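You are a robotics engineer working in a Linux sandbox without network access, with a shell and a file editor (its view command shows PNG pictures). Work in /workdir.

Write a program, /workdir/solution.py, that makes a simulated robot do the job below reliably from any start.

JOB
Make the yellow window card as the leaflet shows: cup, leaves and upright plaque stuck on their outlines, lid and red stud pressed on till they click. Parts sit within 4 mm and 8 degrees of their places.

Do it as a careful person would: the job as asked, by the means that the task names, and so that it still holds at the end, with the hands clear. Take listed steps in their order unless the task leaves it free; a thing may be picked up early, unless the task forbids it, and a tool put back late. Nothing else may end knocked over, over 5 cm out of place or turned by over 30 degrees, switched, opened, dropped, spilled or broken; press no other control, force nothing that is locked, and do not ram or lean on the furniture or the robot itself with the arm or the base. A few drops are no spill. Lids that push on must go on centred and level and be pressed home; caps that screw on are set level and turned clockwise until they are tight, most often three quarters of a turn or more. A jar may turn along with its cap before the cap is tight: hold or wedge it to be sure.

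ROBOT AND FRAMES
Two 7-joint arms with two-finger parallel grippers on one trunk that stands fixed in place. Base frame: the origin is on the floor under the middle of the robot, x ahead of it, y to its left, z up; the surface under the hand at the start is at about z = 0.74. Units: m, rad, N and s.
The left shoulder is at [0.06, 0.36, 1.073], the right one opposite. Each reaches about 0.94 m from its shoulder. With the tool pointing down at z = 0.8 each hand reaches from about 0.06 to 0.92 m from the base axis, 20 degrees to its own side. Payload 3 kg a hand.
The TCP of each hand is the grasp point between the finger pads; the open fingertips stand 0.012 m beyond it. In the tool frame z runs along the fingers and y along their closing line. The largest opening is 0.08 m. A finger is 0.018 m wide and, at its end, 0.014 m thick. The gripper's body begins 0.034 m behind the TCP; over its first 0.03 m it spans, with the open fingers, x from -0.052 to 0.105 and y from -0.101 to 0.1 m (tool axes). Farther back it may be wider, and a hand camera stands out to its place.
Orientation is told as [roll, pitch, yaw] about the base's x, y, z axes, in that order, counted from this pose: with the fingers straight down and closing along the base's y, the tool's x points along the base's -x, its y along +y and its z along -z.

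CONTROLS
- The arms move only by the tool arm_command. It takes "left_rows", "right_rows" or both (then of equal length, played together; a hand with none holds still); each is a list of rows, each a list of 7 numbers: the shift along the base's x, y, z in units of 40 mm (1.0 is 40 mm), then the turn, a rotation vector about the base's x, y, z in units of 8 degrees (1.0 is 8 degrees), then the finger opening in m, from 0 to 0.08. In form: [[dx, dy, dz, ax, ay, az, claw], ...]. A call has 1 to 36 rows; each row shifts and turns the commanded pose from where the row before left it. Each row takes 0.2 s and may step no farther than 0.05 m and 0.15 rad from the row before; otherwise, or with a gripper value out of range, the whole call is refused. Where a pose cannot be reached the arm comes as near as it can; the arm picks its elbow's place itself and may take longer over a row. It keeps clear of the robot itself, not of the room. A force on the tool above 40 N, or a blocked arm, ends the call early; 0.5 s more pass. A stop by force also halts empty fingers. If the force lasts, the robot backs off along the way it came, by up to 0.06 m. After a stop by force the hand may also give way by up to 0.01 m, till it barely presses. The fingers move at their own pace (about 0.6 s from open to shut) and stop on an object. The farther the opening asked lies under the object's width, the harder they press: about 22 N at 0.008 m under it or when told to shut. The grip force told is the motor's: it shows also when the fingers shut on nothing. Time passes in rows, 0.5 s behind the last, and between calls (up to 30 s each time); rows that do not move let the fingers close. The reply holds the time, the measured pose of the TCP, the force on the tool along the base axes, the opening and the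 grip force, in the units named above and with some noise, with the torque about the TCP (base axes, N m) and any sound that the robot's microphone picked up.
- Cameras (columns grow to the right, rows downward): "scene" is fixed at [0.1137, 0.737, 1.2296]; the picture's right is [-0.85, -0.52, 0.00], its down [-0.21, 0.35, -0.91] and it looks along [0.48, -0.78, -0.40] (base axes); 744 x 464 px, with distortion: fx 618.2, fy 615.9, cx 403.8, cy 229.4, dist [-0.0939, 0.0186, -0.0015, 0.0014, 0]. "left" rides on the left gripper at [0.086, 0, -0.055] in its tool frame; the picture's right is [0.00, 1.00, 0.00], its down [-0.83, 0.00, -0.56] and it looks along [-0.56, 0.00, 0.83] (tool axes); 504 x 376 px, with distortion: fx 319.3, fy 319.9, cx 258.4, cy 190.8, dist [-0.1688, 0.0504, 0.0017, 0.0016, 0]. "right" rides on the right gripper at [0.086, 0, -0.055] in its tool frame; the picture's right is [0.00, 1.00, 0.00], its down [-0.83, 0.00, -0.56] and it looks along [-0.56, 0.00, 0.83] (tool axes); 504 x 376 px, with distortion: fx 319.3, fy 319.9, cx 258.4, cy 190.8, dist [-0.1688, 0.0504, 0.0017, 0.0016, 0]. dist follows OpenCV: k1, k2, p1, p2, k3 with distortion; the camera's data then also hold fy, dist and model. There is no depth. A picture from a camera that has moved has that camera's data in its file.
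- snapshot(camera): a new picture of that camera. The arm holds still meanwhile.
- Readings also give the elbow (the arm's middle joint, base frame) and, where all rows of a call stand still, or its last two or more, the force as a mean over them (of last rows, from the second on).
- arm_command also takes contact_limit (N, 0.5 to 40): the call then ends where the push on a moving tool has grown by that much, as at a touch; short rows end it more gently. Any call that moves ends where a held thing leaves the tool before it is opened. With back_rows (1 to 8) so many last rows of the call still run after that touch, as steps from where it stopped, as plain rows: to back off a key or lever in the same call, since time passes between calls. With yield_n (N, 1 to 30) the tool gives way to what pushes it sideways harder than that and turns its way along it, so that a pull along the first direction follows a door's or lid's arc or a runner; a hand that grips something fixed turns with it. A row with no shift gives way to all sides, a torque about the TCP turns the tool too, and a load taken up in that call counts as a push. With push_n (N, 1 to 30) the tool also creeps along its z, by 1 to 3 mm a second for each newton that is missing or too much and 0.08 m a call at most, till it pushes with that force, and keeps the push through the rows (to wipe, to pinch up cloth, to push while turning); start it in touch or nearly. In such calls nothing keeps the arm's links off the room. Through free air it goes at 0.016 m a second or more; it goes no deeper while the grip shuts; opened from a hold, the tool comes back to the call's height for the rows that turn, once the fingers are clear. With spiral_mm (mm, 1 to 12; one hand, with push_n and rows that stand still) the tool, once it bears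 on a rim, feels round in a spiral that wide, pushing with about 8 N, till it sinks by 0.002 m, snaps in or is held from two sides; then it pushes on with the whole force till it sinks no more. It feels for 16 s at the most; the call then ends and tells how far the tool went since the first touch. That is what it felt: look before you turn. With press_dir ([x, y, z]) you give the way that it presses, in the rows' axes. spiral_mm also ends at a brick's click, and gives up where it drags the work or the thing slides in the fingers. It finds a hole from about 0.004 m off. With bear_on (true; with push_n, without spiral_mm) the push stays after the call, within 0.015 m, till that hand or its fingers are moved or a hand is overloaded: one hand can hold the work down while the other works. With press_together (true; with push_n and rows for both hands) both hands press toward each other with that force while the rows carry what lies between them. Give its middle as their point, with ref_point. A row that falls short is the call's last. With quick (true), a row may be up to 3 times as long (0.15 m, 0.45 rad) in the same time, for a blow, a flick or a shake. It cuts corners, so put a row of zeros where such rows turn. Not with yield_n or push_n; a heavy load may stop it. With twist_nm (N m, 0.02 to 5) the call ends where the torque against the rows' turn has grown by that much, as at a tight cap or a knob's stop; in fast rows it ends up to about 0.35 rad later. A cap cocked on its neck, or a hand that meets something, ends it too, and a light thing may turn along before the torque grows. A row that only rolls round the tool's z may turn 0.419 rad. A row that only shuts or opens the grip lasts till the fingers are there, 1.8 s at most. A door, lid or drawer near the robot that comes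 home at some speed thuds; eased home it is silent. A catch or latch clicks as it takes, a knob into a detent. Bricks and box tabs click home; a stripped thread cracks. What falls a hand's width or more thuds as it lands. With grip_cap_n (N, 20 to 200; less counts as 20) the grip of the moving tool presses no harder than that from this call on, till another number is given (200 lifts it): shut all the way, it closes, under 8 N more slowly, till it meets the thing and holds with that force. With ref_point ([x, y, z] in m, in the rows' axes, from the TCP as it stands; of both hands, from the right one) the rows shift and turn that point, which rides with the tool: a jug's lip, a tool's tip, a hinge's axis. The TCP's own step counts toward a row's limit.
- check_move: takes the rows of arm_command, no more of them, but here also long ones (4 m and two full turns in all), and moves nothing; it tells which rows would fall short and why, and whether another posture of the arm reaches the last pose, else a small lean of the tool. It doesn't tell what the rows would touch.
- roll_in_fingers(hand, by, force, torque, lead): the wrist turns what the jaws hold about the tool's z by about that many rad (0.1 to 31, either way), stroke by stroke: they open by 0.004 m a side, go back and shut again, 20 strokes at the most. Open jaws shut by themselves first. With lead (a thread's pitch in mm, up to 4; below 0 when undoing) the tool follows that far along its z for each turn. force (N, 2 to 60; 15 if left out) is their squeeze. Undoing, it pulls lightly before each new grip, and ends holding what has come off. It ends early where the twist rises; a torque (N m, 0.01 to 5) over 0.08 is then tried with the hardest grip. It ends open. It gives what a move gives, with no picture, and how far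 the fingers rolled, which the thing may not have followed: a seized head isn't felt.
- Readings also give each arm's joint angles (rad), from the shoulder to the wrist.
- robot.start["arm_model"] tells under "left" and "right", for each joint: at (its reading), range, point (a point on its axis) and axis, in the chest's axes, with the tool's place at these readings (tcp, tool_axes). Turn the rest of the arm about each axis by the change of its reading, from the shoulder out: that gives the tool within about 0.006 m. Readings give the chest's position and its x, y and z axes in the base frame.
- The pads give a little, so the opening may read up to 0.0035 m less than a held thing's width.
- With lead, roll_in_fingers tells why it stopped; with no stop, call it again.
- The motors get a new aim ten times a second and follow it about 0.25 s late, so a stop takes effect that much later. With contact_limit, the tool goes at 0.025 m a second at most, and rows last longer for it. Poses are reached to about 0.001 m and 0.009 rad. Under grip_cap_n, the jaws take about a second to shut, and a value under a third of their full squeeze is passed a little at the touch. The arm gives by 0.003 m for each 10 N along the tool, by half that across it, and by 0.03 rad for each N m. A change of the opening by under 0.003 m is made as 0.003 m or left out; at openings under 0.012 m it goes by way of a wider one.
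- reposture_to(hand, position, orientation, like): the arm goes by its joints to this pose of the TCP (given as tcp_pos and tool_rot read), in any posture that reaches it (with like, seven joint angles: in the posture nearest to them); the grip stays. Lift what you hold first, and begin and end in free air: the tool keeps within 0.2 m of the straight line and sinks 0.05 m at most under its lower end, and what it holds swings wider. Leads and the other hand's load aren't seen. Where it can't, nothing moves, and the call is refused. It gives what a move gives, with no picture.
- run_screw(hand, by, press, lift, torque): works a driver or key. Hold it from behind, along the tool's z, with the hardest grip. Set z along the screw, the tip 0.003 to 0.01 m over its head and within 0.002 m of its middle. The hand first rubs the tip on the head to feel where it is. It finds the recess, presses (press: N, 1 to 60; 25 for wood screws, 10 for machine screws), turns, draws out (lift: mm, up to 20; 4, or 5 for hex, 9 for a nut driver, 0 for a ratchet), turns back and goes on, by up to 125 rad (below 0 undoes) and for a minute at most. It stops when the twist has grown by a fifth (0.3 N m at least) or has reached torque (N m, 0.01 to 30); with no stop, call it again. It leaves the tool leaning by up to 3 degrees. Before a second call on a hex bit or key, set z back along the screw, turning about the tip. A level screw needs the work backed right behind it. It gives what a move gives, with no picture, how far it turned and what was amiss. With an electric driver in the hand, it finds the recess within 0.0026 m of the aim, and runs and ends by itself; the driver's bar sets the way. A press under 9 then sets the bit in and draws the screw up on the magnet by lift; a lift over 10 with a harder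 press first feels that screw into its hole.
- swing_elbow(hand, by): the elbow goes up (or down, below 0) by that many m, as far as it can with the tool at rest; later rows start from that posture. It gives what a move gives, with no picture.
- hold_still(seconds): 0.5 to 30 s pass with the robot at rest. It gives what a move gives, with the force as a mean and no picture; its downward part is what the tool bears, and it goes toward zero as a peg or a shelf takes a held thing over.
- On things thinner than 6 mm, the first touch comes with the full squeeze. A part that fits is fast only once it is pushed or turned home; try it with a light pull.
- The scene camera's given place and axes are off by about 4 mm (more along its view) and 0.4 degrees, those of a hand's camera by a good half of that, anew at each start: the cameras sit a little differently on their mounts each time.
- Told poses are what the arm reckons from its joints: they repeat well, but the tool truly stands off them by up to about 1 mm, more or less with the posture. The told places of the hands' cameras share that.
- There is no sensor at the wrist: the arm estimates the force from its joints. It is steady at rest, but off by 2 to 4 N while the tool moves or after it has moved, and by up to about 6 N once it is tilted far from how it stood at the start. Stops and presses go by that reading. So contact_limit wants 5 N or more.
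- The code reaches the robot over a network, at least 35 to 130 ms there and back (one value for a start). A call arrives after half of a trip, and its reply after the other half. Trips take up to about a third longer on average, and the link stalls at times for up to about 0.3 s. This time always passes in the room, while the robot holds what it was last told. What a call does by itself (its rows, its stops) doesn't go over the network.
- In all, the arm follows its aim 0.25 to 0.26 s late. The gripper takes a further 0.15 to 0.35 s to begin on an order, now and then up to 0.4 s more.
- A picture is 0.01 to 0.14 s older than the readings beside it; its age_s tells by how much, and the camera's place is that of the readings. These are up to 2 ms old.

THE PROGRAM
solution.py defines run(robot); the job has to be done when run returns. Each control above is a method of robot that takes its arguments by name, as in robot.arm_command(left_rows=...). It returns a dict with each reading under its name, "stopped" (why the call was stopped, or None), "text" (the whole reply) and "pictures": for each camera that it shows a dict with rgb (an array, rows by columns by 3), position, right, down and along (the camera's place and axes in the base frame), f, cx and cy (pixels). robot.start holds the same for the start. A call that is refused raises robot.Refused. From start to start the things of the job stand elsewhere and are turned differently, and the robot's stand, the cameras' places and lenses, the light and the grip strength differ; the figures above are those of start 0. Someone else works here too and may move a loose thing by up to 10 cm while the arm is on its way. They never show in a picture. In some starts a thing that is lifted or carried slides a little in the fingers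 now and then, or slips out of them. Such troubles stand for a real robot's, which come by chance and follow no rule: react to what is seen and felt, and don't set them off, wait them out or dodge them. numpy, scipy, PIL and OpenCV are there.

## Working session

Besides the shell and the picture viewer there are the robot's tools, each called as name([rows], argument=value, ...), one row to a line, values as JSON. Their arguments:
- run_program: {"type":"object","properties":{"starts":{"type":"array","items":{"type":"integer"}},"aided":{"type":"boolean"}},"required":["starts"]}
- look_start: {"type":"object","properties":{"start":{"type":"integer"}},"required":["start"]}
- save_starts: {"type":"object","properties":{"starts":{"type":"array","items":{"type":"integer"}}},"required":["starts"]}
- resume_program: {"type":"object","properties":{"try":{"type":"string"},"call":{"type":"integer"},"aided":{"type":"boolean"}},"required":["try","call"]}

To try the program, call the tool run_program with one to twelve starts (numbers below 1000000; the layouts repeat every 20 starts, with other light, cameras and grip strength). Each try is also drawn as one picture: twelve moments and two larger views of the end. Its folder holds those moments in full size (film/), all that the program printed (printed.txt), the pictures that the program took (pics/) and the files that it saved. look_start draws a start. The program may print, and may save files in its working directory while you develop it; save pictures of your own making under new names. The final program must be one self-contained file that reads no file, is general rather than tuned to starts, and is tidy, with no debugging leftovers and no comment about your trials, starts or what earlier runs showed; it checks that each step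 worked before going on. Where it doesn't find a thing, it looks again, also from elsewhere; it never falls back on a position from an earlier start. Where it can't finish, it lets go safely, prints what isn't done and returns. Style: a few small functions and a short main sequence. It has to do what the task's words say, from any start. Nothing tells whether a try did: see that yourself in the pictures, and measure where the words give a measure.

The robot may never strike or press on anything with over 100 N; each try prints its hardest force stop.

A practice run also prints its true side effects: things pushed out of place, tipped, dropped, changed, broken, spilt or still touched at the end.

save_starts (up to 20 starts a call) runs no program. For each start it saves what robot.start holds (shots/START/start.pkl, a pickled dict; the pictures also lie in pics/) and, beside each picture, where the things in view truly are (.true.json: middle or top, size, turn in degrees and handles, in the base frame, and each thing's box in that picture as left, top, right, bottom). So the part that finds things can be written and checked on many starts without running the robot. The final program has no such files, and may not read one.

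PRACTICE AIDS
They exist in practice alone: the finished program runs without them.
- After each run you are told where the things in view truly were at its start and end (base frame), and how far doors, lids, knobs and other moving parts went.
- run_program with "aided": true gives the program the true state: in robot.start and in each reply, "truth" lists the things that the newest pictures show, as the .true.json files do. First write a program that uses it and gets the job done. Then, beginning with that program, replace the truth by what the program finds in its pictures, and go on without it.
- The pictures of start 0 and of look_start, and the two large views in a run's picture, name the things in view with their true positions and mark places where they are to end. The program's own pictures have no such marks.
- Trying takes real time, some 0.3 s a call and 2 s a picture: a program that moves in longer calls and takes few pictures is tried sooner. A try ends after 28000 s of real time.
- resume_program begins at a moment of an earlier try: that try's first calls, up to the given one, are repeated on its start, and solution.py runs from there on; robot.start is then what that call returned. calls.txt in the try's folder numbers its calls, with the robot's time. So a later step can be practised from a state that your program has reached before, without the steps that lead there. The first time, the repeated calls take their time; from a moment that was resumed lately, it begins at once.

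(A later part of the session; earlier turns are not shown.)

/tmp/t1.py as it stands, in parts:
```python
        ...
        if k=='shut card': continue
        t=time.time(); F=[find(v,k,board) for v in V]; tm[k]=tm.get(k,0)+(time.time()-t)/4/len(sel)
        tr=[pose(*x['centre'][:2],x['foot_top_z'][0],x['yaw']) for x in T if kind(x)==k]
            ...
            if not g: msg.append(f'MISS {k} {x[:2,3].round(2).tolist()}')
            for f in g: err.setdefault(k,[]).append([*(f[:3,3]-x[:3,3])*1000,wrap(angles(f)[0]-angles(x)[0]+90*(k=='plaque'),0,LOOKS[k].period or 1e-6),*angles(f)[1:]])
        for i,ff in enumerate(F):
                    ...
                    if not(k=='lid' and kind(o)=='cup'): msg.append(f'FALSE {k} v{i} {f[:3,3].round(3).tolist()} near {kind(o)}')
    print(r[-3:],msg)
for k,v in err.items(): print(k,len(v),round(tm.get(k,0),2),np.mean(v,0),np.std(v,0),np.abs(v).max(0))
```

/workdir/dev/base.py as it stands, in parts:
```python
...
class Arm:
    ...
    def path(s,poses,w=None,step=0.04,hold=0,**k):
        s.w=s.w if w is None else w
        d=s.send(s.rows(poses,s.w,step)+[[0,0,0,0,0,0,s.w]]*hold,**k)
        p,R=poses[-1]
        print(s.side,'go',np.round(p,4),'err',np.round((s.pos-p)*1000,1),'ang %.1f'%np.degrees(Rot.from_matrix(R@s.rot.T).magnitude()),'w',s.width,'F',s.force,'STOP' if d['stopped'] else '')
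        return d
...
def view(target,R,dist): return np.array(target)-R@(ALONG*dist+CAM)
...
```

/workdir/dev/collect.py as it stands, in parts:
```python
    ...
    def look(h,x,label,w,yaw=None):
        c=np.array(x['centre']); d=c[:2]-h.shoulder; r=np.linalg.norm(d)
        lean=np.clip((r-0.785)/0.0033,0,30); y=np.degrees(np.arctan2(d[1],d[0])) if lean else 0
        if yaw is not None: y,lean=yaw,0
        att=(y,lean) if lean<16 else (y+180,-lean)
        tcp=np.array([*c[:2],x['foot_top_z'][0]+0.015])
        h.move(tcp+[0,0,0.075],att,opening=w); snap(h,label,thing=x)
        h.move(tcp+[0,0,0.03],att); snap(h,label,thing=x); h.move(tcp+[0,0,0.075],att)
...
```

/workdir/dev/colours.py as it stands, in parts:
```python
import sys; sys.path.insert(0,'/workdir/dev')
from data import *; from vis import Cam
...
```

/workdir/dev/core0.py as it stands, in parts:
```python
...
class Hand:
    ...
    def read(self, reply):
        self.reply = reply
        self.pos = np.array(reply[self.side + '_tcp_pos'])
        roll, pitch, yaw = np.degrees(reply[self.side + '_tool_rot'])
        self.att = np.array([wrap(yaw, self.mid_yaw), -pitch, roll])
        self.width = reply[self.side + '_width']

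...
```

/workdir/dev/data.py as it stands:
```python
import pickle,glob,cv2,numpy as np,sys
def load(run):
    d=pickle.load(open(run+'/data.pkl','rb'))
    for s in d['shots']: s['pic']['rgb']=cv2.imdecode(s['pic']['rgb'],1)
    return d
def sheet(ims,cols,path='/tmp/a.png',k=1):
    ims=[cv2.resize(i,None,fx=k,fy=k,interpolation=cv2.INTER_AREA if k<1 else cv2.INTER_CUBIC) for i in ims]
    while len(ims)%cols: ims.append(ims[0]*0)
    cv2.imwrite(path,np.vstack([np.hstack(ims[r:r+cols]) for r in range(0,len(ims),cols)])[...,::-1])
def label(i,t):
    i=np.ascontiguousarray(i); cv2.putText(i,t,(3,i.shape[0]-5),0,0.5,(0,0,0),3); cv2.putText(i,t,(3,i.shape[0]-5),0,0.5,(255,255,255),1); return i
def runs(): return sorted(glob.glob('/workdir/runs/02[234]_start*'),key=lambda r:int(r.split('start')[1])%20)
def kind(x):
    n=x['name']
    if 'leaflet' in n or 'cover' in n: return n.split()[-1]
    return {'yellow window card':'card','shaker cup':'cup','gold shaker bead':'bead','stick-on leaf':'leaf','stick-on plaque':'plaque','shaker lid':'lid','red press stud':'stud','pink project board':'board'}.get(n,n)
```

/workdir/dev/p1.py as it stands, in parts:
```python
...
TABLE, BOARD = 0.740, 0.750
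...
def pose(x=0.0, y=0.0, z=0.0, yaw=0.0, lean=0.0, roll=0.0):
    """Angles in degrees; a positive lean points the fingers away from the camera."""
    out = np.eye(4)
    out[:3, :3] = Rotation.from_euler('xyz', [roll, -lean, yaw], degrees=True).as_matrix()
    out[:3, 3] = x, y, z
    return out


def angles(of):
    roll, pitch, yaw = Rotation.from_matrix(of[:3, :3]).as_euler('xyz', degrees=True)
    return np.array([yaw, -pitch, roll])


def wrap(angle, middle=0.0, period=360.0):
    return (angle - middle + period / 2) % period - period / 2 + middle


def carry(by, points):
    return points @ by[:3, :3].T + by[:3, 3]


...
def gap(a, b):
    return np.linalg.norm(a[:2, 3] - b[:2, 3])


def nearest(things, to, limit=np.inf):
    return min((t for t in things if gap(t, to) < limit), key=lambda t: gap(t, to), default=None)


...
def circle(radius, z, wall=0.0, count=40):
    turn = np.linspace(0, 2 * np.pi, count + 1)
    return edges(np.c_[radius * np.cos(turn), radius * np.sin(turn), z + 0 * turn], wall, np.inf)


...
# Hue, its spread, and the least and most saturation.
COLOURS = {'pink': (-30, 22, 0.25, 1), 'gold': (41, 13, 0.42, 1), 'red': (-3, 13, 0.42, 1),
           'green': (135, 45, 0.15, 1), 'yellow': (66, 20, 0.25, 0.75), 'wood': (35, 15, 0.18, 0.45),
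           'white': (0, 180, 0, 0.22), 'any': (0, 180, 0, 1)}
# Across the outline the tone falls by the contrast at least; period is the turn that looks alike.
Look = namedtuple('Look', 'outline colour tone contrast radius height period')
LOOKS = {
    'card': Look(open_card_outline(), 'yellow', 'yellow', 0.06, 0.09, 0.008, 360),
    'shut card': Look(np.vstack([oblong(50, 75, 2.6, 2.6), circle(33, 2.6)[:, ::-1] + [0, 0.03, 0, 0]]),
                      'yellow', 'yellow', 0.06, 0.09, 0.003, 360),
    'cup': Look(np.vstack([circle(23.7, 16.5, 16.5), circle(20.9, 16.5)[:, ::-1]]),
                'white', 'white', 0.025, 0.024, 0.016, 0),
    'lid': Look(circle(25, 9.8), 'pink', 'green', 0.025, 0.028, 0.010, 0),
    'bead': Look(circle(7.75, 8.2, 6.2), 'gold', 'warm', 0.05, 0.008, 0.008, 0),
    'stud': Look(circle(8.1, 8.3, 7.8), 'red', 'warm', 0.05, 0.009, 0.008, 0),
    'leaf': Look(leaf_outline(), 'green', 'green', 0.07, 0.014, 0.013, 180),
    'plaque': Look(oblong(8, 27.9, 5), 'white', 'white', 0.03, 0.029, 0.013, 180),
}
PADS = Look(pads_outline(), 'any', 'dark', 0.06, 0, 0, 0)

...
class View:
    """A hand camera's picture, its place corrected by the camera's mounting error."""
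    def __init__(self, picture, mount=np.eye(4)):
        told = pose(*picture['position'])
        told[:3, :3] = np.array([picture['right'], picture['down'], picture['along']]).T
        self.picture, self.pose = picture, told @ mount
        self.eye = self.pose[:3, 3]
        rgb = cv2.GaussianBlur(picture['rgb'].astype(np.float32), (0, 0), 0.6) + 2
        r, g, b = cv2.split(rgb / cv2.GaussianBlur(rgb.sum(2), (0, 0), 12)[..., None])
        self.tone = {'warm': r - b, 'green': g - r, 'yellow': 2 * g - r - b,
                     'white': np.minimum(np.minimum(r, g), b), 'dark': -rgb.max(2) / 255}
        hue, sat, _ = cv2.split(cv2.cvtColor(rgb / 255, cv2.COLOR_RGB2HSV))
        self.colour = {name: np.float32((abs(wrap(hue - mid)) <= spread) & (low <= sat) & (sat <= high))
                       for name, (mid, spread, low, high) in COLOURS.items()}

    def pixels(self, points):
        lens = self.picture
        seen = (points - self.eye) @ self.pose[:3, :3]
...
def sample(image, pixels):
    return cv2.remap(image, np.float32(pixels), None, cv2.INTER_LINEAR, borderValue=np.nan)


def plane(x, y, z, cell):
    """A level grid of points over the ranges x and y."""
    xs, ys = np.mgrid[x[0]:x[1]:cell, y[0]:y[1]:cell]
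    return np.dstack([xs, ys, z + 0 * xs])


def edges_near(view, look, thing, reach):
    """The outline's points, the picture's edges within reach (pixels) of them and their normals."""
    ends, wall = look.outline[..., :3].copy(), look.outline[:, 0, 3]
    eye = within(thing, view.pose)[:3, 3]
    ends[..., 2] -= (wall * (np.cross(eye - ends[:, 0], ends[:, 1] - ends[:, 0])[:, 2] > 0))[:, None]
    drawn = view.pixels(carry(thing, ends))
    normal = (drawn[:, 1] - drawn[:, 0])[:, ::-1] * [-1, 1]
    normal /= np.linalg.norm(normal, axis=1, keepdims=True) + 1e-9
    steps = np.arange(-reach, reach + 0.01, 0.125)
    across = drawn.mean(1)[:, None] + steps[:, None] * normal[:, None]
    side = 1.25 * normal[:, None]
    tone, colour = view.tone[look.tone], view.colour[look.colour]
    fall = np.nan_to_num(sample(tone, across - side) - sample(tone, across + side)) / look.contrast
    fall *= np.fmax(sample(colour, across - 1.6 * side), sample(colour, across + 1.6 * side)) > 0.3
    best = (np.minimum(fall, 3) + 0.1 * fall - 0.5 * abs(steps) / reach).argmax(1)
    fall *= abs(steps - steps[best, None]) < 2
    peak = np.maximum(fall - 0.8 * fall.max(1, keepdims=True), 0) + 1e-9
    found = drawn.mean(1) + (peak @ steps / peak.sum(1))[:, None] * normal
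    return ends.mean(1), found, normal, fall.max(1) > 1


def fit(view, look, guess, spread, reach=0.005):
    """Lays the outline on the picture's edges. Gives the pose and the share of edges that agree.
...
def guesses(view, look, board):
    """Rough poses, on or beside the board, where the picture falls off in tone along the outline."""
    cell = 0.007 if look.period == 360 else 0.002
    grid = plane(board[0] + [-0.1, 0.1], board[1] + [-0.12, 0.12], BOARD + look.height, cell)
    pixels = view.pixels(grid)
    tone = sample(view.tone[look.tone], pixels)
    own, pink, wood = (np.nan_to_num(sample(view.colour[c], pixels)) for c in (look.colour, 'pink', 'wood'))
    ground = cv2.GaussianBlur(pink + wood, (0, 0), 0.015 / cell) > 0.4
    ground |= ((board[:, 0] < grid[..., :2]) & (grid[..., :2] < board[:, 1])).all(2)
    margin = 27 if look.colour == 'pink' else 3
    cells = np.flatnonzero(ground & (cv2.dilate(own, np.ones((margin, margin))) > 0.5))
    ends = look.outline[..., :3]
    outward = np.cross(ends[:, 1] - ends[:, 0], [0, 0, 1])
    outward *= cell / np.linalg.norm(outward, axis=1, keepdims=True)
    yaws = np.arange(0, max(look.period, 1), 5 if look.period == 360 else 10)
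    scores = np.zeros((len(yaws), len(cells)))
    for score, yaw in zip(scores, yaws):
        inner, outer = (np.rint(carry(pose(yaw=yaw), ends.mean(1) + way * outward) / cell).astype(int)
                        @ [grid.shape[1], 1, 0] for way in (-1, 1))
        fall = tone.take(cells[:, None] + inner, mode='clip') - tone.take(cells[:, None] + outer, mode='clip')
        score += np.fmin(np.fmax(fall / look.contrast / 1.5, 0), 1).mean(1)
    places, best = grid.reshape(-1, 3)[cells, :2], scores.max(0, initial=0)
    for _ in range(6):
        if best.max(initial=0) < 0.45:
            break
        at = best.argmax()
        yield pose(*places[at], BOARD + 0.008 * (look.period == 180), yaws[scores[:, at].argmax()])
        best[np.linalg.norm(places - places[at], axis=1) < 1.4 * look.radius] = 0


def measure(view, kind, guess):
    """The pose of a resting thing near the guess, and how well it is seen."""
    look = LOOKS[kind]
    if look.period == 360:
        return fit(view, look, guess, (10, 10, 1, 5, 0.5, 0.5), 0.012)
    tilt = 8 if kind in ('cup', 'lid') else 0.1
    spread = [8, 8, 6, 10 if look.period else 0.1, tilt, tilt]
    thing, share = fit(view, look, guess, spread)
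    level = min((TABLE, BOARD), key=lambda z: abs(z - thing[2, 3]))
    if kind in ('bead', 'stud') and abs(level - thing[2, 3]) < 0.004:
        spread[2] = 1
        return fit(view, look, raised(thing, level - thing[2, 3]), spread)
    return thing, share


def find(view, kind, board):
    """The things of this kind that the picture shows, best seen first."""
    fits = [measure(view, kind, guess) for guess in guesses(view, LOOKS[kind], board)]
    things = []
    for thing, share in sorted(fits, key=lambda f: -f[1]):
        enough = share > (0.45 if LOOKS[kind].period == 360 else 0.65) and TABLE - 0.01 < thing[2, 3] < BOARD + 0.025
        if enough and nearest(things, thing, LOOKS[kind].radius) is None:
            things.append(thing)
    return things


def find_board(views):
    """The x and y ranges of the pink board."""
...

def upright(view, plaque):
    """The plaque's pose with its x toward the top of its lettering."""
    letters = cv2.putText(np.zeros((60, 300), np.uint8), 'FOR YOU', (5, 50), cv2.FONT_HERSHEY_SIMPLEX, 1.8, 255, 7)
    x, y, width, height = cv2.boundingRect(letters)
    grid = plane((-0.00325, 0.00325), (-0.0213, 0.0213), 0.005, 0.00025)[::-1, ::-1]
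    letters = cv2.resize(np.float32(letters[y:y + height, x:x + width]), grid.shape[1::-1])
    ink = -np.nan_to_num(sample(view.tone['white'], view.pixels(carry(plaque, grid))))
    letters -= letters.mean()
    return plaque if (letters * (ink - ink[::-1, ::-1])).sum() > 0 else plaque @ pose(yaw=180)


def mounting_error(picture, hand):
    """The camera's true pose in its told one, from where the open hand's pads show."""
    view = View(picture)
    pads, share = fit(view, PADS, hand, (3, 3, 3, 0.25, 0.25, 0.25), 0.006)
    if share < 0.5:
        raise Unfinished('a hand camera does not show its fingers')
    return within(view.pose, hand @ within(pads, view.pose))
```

View /tmp/a.png

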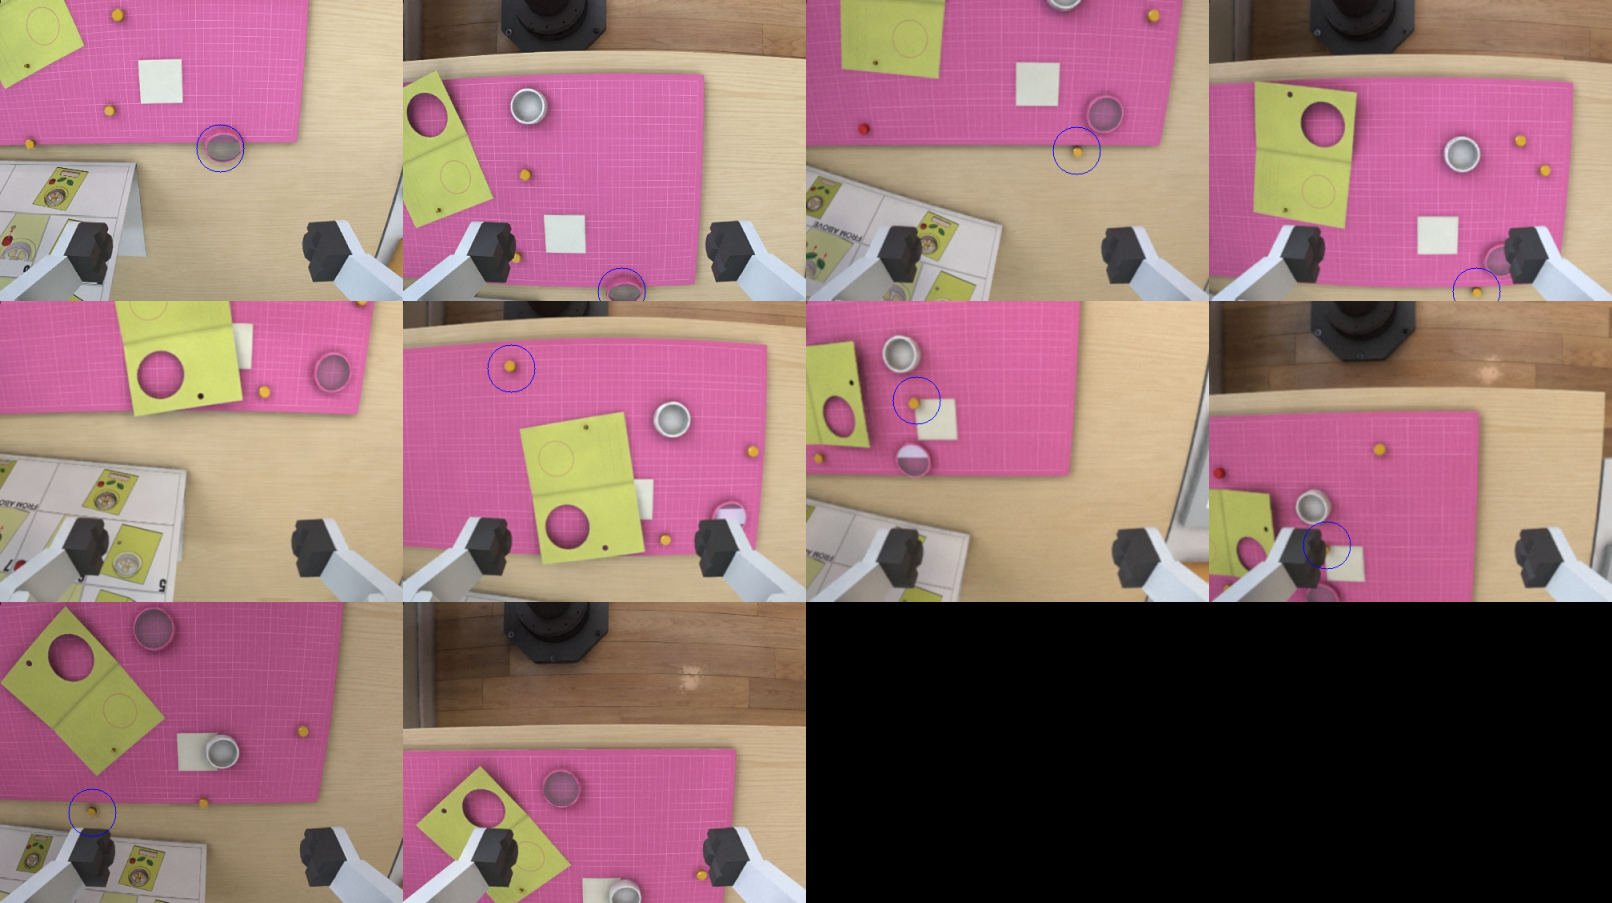

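```bash
cd /workdir; python - <<'E'
s=open('dev/p1.py').read()
s=s.replace("""        self.colour = {name: np.float32((abs(wrap(hue - mid)) <= spread) & (low <= sat) & (sat <= high))
                       for name, (mid, spread, low, high) in COLOURS.items()}
""","""        self.colour = {name: np.float32((abs(wrap(hue - mid)) <= spread) & (low <= sat) & (sat <= high))
                       for name, (mid, spread, low, high) in COLOURS.items()}
        rows, columns = np.indices(hue.shape)
        self.colour['white'][(rows > 0.72 * len(hue)) & (abs(columns - picture['cx']) > 0.33 * picture['f'])] = 0
""")
s=s.replace("""    tone, colour = view.tone[look.tone], view.colour[look.colour]
""","""    tone = view.tone[look.tone]
""")
s=s.replace("""    fall *= np.fmax(sample(colour, across - 1.6 * side), sample(colour, across + 1.6 * side)) > 0.3
""","""    fall *= sample(cv2.dilate(view.colour[look.colour], np.ones((7, 7))), across) > 0.5
""")
s=s.replace("'gold': (41, 13, 0.42, 1)","'gold': (39, 15, 0.42, 1)")
s=s.replace("""    tilt = 8 if kind in ('cup', 'lid') else 0.1
    spread = [8, 8, 6, 10 if look.period else 0.1, tilt, tilt]
    thing, share = fit(view, look, guess, spread)
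""","""    if kind in ('cup', 'lid'):
        tilts = [pose(), pose(lean=15), pose(lean=-15), pose(roll=15), pose(roll=-15)]
        fits = [fit(view, look, guess @ tilt, (8, 8, 6, 0.1, 8, 8)) for tilt in tilts]
        return max(fits, key=lambda f: f[1] + 3 * f[0][2, 2])
    spread = [8, 8, 6, 10 if look.period else 0.1, 0.1, 0.1]
    thing, share = fit(view, look, guess, spread)
""")
open('dev/p1.py','w').write(s)
E
python /tmp/t1.py
```

```text
100 ['FALSE card v1 [0.619, 0.003, 0.75] near cover']
rt1 ['FALSE plaque v3 [0.748, -0.194, 0.76] near leaf']
102 ['FALSE card v0 [0.751, -0.044, 0.75] near cover', 'FALSE card v1 [0.677, 0.017, 0.75] near card', 'FALSE stud v0 [0.756, 0.188, 0.75] near bead']
103 ['MISS bead [0.76, 0.33]']
104 []
105 ['FALSE stud v0 [0.602, 0.23, 0.75] near bead']
106 ['FALSE card v0 [0.719, -0.049, 0.75] near cover', 'FALSE card v2 [0.72, -0.023, 0.75] near cover', 'FALSE stud v3 [0.617, -0.102, 0.75] near bead']
107 ['MISS bead [0.42, 0.09]']
108 ['FALSE stud v0 [0.736, 0.326, 0.75] near bead', 'FALSE stud v1 [0.534, 0.29, 0.75] near bead']
109 ['FALSE card v2 [0.675, -0.072, 0.75] near cover']
110 ['FALSE stud v0 [0.681, 0.264, 0.75] near bead']
111 ['FALSE plaque v2 [0.931, -0.116, 0.757] near leaflet']
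112 ['FALSE card v2 [0.669, -0.022, 0.75] near cover', 'MISS bead [0.68, 0.09]']
113 ['FALSE card v0 [0.687, -0.01, 0.75] near cover', 'FALSE card v2 [0.682, 0.016, 0.75] near cover']
114 ['FALSE stud v0 [0.659, 0.257, 0.75] near bead', 'FALSE stud v1 [0.661, 0.257, 0.75] near bead']
t15 ['MISS bead [0.87, 0.03]', 'FALSE stud v0 [0.724, 0.372, 0.75] near bead']
116 []
117 ['FALSE card v3 [0.533, -0.033, 0.75] near cover']
118 []
119 ['FALSE card v1 [0.684, 0.141, 0.75] near cover', 'FALSE plaque v0 [0.894, 0.178, 0.758] near bead']
board 20 0 [-159.7  159.4 -398.1  397.3] [0.7 1.1 1.3 1.3] [160. 162. 401. 401.]
card 43 0.03 [ 0.1 -0.5  0.5 -0.1  0.1  0. ] [0.9 1.1 0.4 0.2 0.1 0.2] [2.6 3.3 1.8 0.7 0.4 0.5]
cup 23 0.03 [-0.7 -0.1 -0.6  0.  -1.1  0.3] [0.9 1.1 0.4 0.  1.3 1.9] [2.4 2.6 1.7 0.  6.6 4.6]
lid 31 0.16 [-0.1  0.4 -1.4  0.  -1.5 -0.5] [0.9 1.1 1.8 0.  3.8 1.6] [ 2.1  3.1  7.1  0.  20.9  6.5]
bead 94 0.03 [-0.1 -0.2 -0.1 -0.   0.  -0. ] [0.9 1.1 0.4 0.  0.  0. ] [2.8 3.4 4.2 0.  0.  0. ]
stud 34 0.03 [-0.2 -0.5  0.2 -0.  -0.   0. ] [0.9 1.  1.7 0.  0.  0. ] [3.4 2.6 9.9 0.  0.  0. ]
leaf 66 0.02 [-0.1 -0.4  0.8 -0.1  0.  -0. ] [0.9 0.9 0.5 0.6 0.  0. ] [1.9 1.9 1.6 1.5 0.  0. ]
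plaque 39 0.05 [-0.3 -0.6  1.6 -0.   0.  -0. ] [0.9 0.8 0.9 0.2 0.  0. ] [2.  1.8 4.6 0.4 0.  0. ]
```

```bash
cd /workdir; cat > /tmp/t2.py <<'E'
import sys,time; sys.path.insert(0,'/workdir/dev')
from data import *; from p1 import *
np.set_printoptions(precision=2,suppress=True,linewidth=200)
ims=[]
for i,j,k,xy in((3,0,'bead',(.76,.33)),(7,1,'bead',(.42,.09)),(12,0,'bead',(.68,.09)),(15,0,'bead',(.87,.03))):
    d=load(runs()[i]); mt={s['side']:mounting_error(s['pic'],pose(*s['pos'],*s['att'])) for s in d['shots'][:2]}
    sv=[s for s in d['shots'] if s['label']=='survey']; V=[View(s['pic'],mt[s['side']]) for s in sv]; board=find_board(V)
    v=V[j]; p=pose(*xy,.75)
    for g in guesses(v,LOOKS[k],board):
        if gap(g,p)<.02:
            f,q=measure(v,k,g); pts,found,n,strong=edges_near(v,LOOKS[k],f,3); e=((v.pixels(carry(f,pts))-found)*n).sum(1)
            print(i,q,strong[::3]*1,e[::3]); c=np.rint(v.pixels(f[:3,3])).astype(int); print(v.tone['warm'][c[1],c[0]-12:c[0]+13],'\n',v.tone['warm'][c[1]-12:c[1]+13,c[0]])
E
python /tmp/t2.py
```

```text
3 0.65 [1 1 1 1 1 1 1 1 1 1 1 1 1 1] [ 0.05 -0.06 -0.02  0.24  0.52  1.06  1.67  2.06  2.36  2.07  1.18  0.9   0.35  0.08]
[0.1  0.1  0.1  0.09 0.09 0.1  0.11 0.14 0.18 0.2  0.23 0.25 0.27 0.29 0.3  0.31 0.3  0.29 0.26 0.21 0.16 0.12 0.1  0.1  0.1 ] 
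 [0.1  0.1  0.1  0.1  0.09 0.07 0.08 0.1  0.14 0.18 0.22 0.24 0.27 0.29 0.3  0.3  0.29 0.29 0.27 0.23 0.18 0.14 0.11 0.1  0.1 ]
7 0.65 [1 1 1 1 1 1 1 1 1 1 1 1 1 1] [ 0.19  0.   -0.03  0.09  0.38  0.48  1.35  1.96  2.12  1.93  1.58  1.05  0.37  0.26]
[0.11 0.11 0.12 0.13 0.18 0.24 0.29 0.33 0.34 0.35 0.35 0.35 0.35 0.35 0.35 0.34 0.32 0.28 0.23 0.18 0.14 0.12 0.11 0.11 0.11] 
 [0.11 0.11 0.11 0.12 0.15 0.2  0.26 0.31 0.34 0.35 0.35 0.35 0.35 0.35 0.36 0.35 0.34 0.31 0.26 0.2  0.15 0.12 0.11 0.1  0.1 ]
12 0.625 [1 1 1 1 1 1 1 1 1 1 1 1 1 1] [ 0.63  1.38  1.89  2.    2.03  1.93  1.11  0.35  0.3   0.22 -0.06 -0.01  0.13  0.47]
[0.12 0.14 0.17 0.22 0.27 0.32 0.34 0.35 0.34 0.34 0.34 0.34 0.33 0.32 0.29 0.25 0.19 0.13 0.09 0.06 0.05 0.05 0.05 0.04 0.04] 
 [0.12 0.12 0.12 0.12 0.13 0.16 0.2  0.24 0.28 0.3  0.32 0.32 0.33 0.33 0.33 0.32 0.31 0.27 0.22 0.17 0.11 0.07 0.06 0.06 0.05]
15 0.475 [1 1 1 1 1 1 1 1 1 1 1 1 1 1] [ 0.07  0.21  1.5   2.29  2.49  2.57  2.66  2.67  2.52  0.94  0.29 -0.09 -0.12 -0.02]
[0.12 0.12 0.12 0.13 0.15 0.18 0.21 0.23 0.25 0.26 0.27 0.26 0.24 0.22 0.2  0.16 0.14 0.12 0.12 0.12 0.12 0.12 0.12 0.12 0.13] 
 [0.12 0.12 0.12 0.11 0.11 0.1  0.1  0.1  0.12 0.14 0.17 0.2  0.24 0.29 0.32 0.33 0.34 0.34 0.31 0.26 0.2  0.15 0.14 0.13 0.13]
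```

```bash
cd /workdir; python - <<'E'
s=open('dev/p1.py').read()
s=s.replace("""    margin = 27 if look.colour == 'pink' else 3
    cells = np.flatnonzero(ground & (cv2.dilate(own, np.ones((margin, margin))) > 0.5))
""","""    core = 2 * round(0.35 * look.radius / cell) + 1
    cells = np.flatnonzero(ground & ((cv2.blur(own, (core, core)) > 0.45) | (look.colour == 'pink')))
""")
s=s.replace("""def find(view, kind, board):
    \"\"\"The things of this kind that the picture shows, best seen first.\"\"\"
    fits = [measure(view, kind, guess) for guess in guesses(view, LOOKS[kind], board)]
    things = []
    for thing, share in sorted(fits, key=lambda f: -f[1]):
        enough = share > (0.45 if LOOKS[kind].period == 360 else 0.65) and TABLE - 0.01 < thing[2, 3] < BOARD + 0.025
        if enough and nearest(things, thing, LOOKS[kind].radius) is None:
            things.append(thing)
    return things
""","""def find(views, kind, board):
    \"\"\"The things of this kind that the pictures show, best seen first.\"\"\"
    look, things = LOOKS[kind], []
    fits = [(*measure(view, kind, guess), view) for view in views for guess in guesses(view, look, board)]
    for thing, share, view in sorted(fits, key=lambda f: -f[1]):
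        if kind == 'plaque':
            turned = thing @ pose(yaw=180)
            thing = max(thing, turned, key=lambda t: lettering(view, t))
            share *= lettering(view, thing) > 0.2
        resting = TABLE - 0.01 < thing[2, 3] < BOARD + 0.025
        if share > look.share and resting and nearest(things, thing, look.radius) is None:
            things.append(thing)
    return things
""")
s=s.replace("radius height period')","share radius height period')")
s=s.replace("'yellow', 0.06, 0.09","'yellow', 0.06, 0.4, 0.09").replace("0.025, 0.024","0.025, 0.6, 0.024").replace("0.025, 0.028","0.025, 0.65, 0.028").replace("0.05, 0.008, 0.008","0.05, 0.35, 0.008, 0.008").replace("0.05, 0.009","0.05, 0.35, 0.009").replace("0.07, 0.014","0.07, 0.5, 0.014").replace("0.03, 0.029","0.03, 0.6, 0.029").replace("0.06, 0, 0, 0","0.06, 0.5, 0, 0, 0").replace("share < 0.5:","share < PADS.share:")
a=s.index("def upright"); b=s.index("def mounting_error")
s=s[:a]+'''def lettering(view, plaque):
    """How well the plaque reads FOR YOU with the top of the letters toward its x."""
    letters = cv2.putText(np.zeros((60, 300), np.uint8), 'FOR YOU', (5, 50), cv2.FONT_HERSHEY_SIMPLEX, 1.8, 255, 7)
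    x, y, width, height = cv2.boundingRect(letters)
    letters = np.pad(cv2.resize(np.float32(letters[y:y + height, x:x + width]), (170, 26)), 8)
    grid = plane((-0.0051, 0.0053), (-0.0231, 0.0233), 0.005, 0.00025)[::-1, ::-1]
    ink = -np.nan_to_num(sample(view.tone['white'], view.pixels(carry(plaque, grid))))
    return cv2.matchTemplate(ink, cv2.GaussianBlur(letters, (0, 0), 2), cv2.TM_CCOEFF_NORMED).max()


'''+s[b:]
open('dev/p1.py','w').write(s)
s=open('/tmp/t1.py').read().replace("find(v,k,board)","find([v],k,board)").replace("+90*(k=='plaque'),0,LOOKS[k].period or 1e-6)","-90*(k=='plaque'),0,360 if k=='plaque' else LOOKS[k].period or 1e-6)")
s=s.replace("    print(r[-3:],msg)","""    s=[s for s in d['shots'] if s['label']=='plaque']; o=[]
    for s_ in s:
        v=View(s_['pic'],mt['right']); f=find([v],'plaque',board); o+=[lettering(v,f[0]),lettering(v,f[0]@pose(yaw=180)),angles(f[0])[0]]
    c=find(V,'card',board)[0]; x=[x for x in T if kind(x)=='card'][0]
    if gap(c,pose(*x['centre']))>.004: msg.append('CARD BEST WRONG')
    print(r[-3:],[round(float(x),2) for x in o],[m for m in msg if 'FALSE card' not in m])""")
open('/tmp/t1.py','w').write(s)
E
python /tmp/t1.py
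```

```text
100 [0.82, 0.5, -0.03, 0.76, 0.42, -0.07] []
rt1 [0.84, 0.54, -0.03, 0.8, 0.48, -0.03] []
102 [0.82, 0.5, 0.11, 0.78, 0.45, -0.0] []
103 [0.82, 0.49, 0.03, 0.79, 0.46, -0.04] []
104 [0.83, 0.52, -0.05, 0.78, 0.46, -0.03] []
105 [0.84, 0.54, -0.19, 0.77, 0.44, -0.15] []
106 [0.84, 0.55, 0.12, 0.8, 0.49, 0.0] []
107 [0.81, 0.5, -0.12, 0.78, 0.46, -0.12] []
108 [0.74, 0.46, 0.07, 0.76, 0.45, -0.08] []
109 [0.82, 0.5, -0.29, 0.78, 0.45, -0.2] []
110 [0.81, 0.49, -0.04, 0.79, 0.46, -0.12] []
111 [0.84, 0.57, -0.11, 0.81, 0.5, -0.08] []
112 [0.81, 0.5, -0.02, 0.78, 0.45, 0.03] []
113 [0.82, 0.5, 0.06, 0.78, 0.46, 0.08] []
114 [0.84, 0.56, -0.31, 0.79, 0.48, -0.16] []
t15 [0.84, 0.54, -0.01, 0.8, 0.49, -0.03] []
116 [0.83, 0.54, 0.01, 0.8, 0.5, -0.0] []
117 [0.82, 0.5, 0.09, 0.78, 0.45, 0.03] []
118 [0.82, 0.51, 0.01, 0.79, 0.47, 0.07] ['FALSE bead v0 [0.898, -0.05, 0.75] near leaflet']
119 [0.82, 0.52, -0.01, 0.8, 0.48, -0.05] ['FALSE plaque v0 [0.894, 0.178, 0.758] near bead']
board 20 0 [-159.7  159.4 -398.1  397.3] [0.7 1.1 1.3 1.3] [160. 162. 401. 401.]
card 43 0.03 [ 0.1 -0.5  0.5 -0.1  0.1  0. ] [0.9 1.1 0.4 0.2 0.1 0.2] [2.6 3.3 1.8 0.7 0.4 0.5]
cup 23 0.02 [-0.7 -0.1 -0.6  0.  -1.1  0.3] [0.9 1.1 0.4 0.  1.3 1.9] [2.4 2.6 1.7 0.  6.6 4.6]
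lid 31 0.17 [-0.1  0.4 -1.4  0.  -1.5 -0.5] [0.9 1.1 1.8 0.  3.8 1.6] [ 2.1  3.1  7.1  0.  20.9  6.5]
bead 109 0.03 [-0.5 -0.4  0.3 -0.   0.  -0. ] [1.7 1.8 1.9 0.  0.  0. ] [ 9.8 10.6 10.   0.   0.   0. ]
stud 38 0.02 [-0.4 -0.5  0.4 -0.  -0.   0. ] [1.5 1.1 2.2 0.  0.  0. ] [ 7.7  3.3 10.   0.   0.   0. ]
leaf 66 0.02 [-0.1 -0.4  0.8 -0.1  0.  -0. ] [0.9 0.9 0.5 0.6 0.  0. ] [1.9 1.9 1.6 1.5 0.  0. ]
plaque 39 0.05 [-0.3 -0.6  1.6 -0.   0.  -0. ] [0.9 0.8 0.9 0.2 0.  0. ] [2.  1.8 4.6 0.4 0.  0. ]
```

```bash
cd /workdir; cat > /tmp/t2.py <<'E'
import sys,time; sys.path.insert(0,'/workdir/dev')
from data import *; from p1 import *
np.set_printoptions(precision=3,suppress=True,linewidth=200)
ims=[]
for i,k,xy in((18,'bead',(.898,-.05)),(19,'plaque',(.894,.178))):
    d=load(runs()[i]); mt={s['side']:mounting_error(s['pic'],pose(*s['pos'],*s['att'])) for s in d['shots'][:2]}
    sv=[s for s in d['shots'] if s['label']=='survey']; V=[View(s['pic'],mt[s['side']]) for s in sv]; board=find_board(V); print(board)
    v=V[0]; p=pose(*xy,.75); im=v.picture['rgb'].copy(); c=v.pixels(p[:3,3]); cv2.circle(im,tuple(c.astype(int).tolist()),30,(0,0,255),1); ims.append(im)
    for v in V:
      for g in guesses(v,LOOKS[k],board):
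        f,q=measure(v,k,g); print(i,k,f[:3,3],q,k=='plaque' and (lettering(v,f),lettering(v,f@pose(yaw=180))))
sheet(ims,2,k=1.3)
E
python /tmp/t2.py
```

```text
[[ 0.48   0.8  ]
 [-0.334  0.46 ]]
18 bead [0.621 0.455 0.75 ] 1.0 False
18 bead [ 0.898 -0.05   0.75 ] 0.45 False
18 bead [0.517 0.239 0.75 ] 1.0 False
18 bead [ 0.516 -0.021  0.75 ] 0.925 False
18 bead [0.621 0.456 0.75 ] 1.0 False
18 bead [ 0.516 -0.02   0.75 ] 1.0 False
18 bead [ 0.385 -0.089  0.75 ] 0.275 False
[[ 0.532  0.85 ]
 [-0.334  0.46 ]]
19 plaque [0.894 0.178 0.758] 0.68 (np.float32(0.1892275), np.float32(0.20704058))
19 plaque [0.755 0.241 0.758] 0.5 (np.float32(0.09044128), np.float32(0.013477811))
19 plaque [0.755 0.283 0.758] 0.5 (np.float32(-0.020505), np.float32(0.051001944))
19 plaque [0.653 0.365 0.758] 0.2 (np.float32(0.044535328), np.float32(0.03527276))
19 plaque [0.775 0.423 0.758] 0.34 (np.float32(-0.05681926), np.float32(-0.008368295))
19 plaque [0.92  0.29  0.758] 0.38 (np.float32(0.06466055), np.float32(-0.11201341))
19 plaque [0.732 0.263 0.758] 0.5 (np.float32(-0.20848897), np.float32(-0.22449222))
19 plaque [0.651 0.352 0.758] 0.06 (np.float32(-0.053222574), np.float32(-0.04674205))
19 plaque [ 0.7   -0.171  0.759] 1.0 (np.float32(0.81524116), np.float32(0.6374781))
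19 plaque [ 0.7   -0.172  0.76 ] 1.0 (np.float32(0.7618158), np.float32(0.574612))
```

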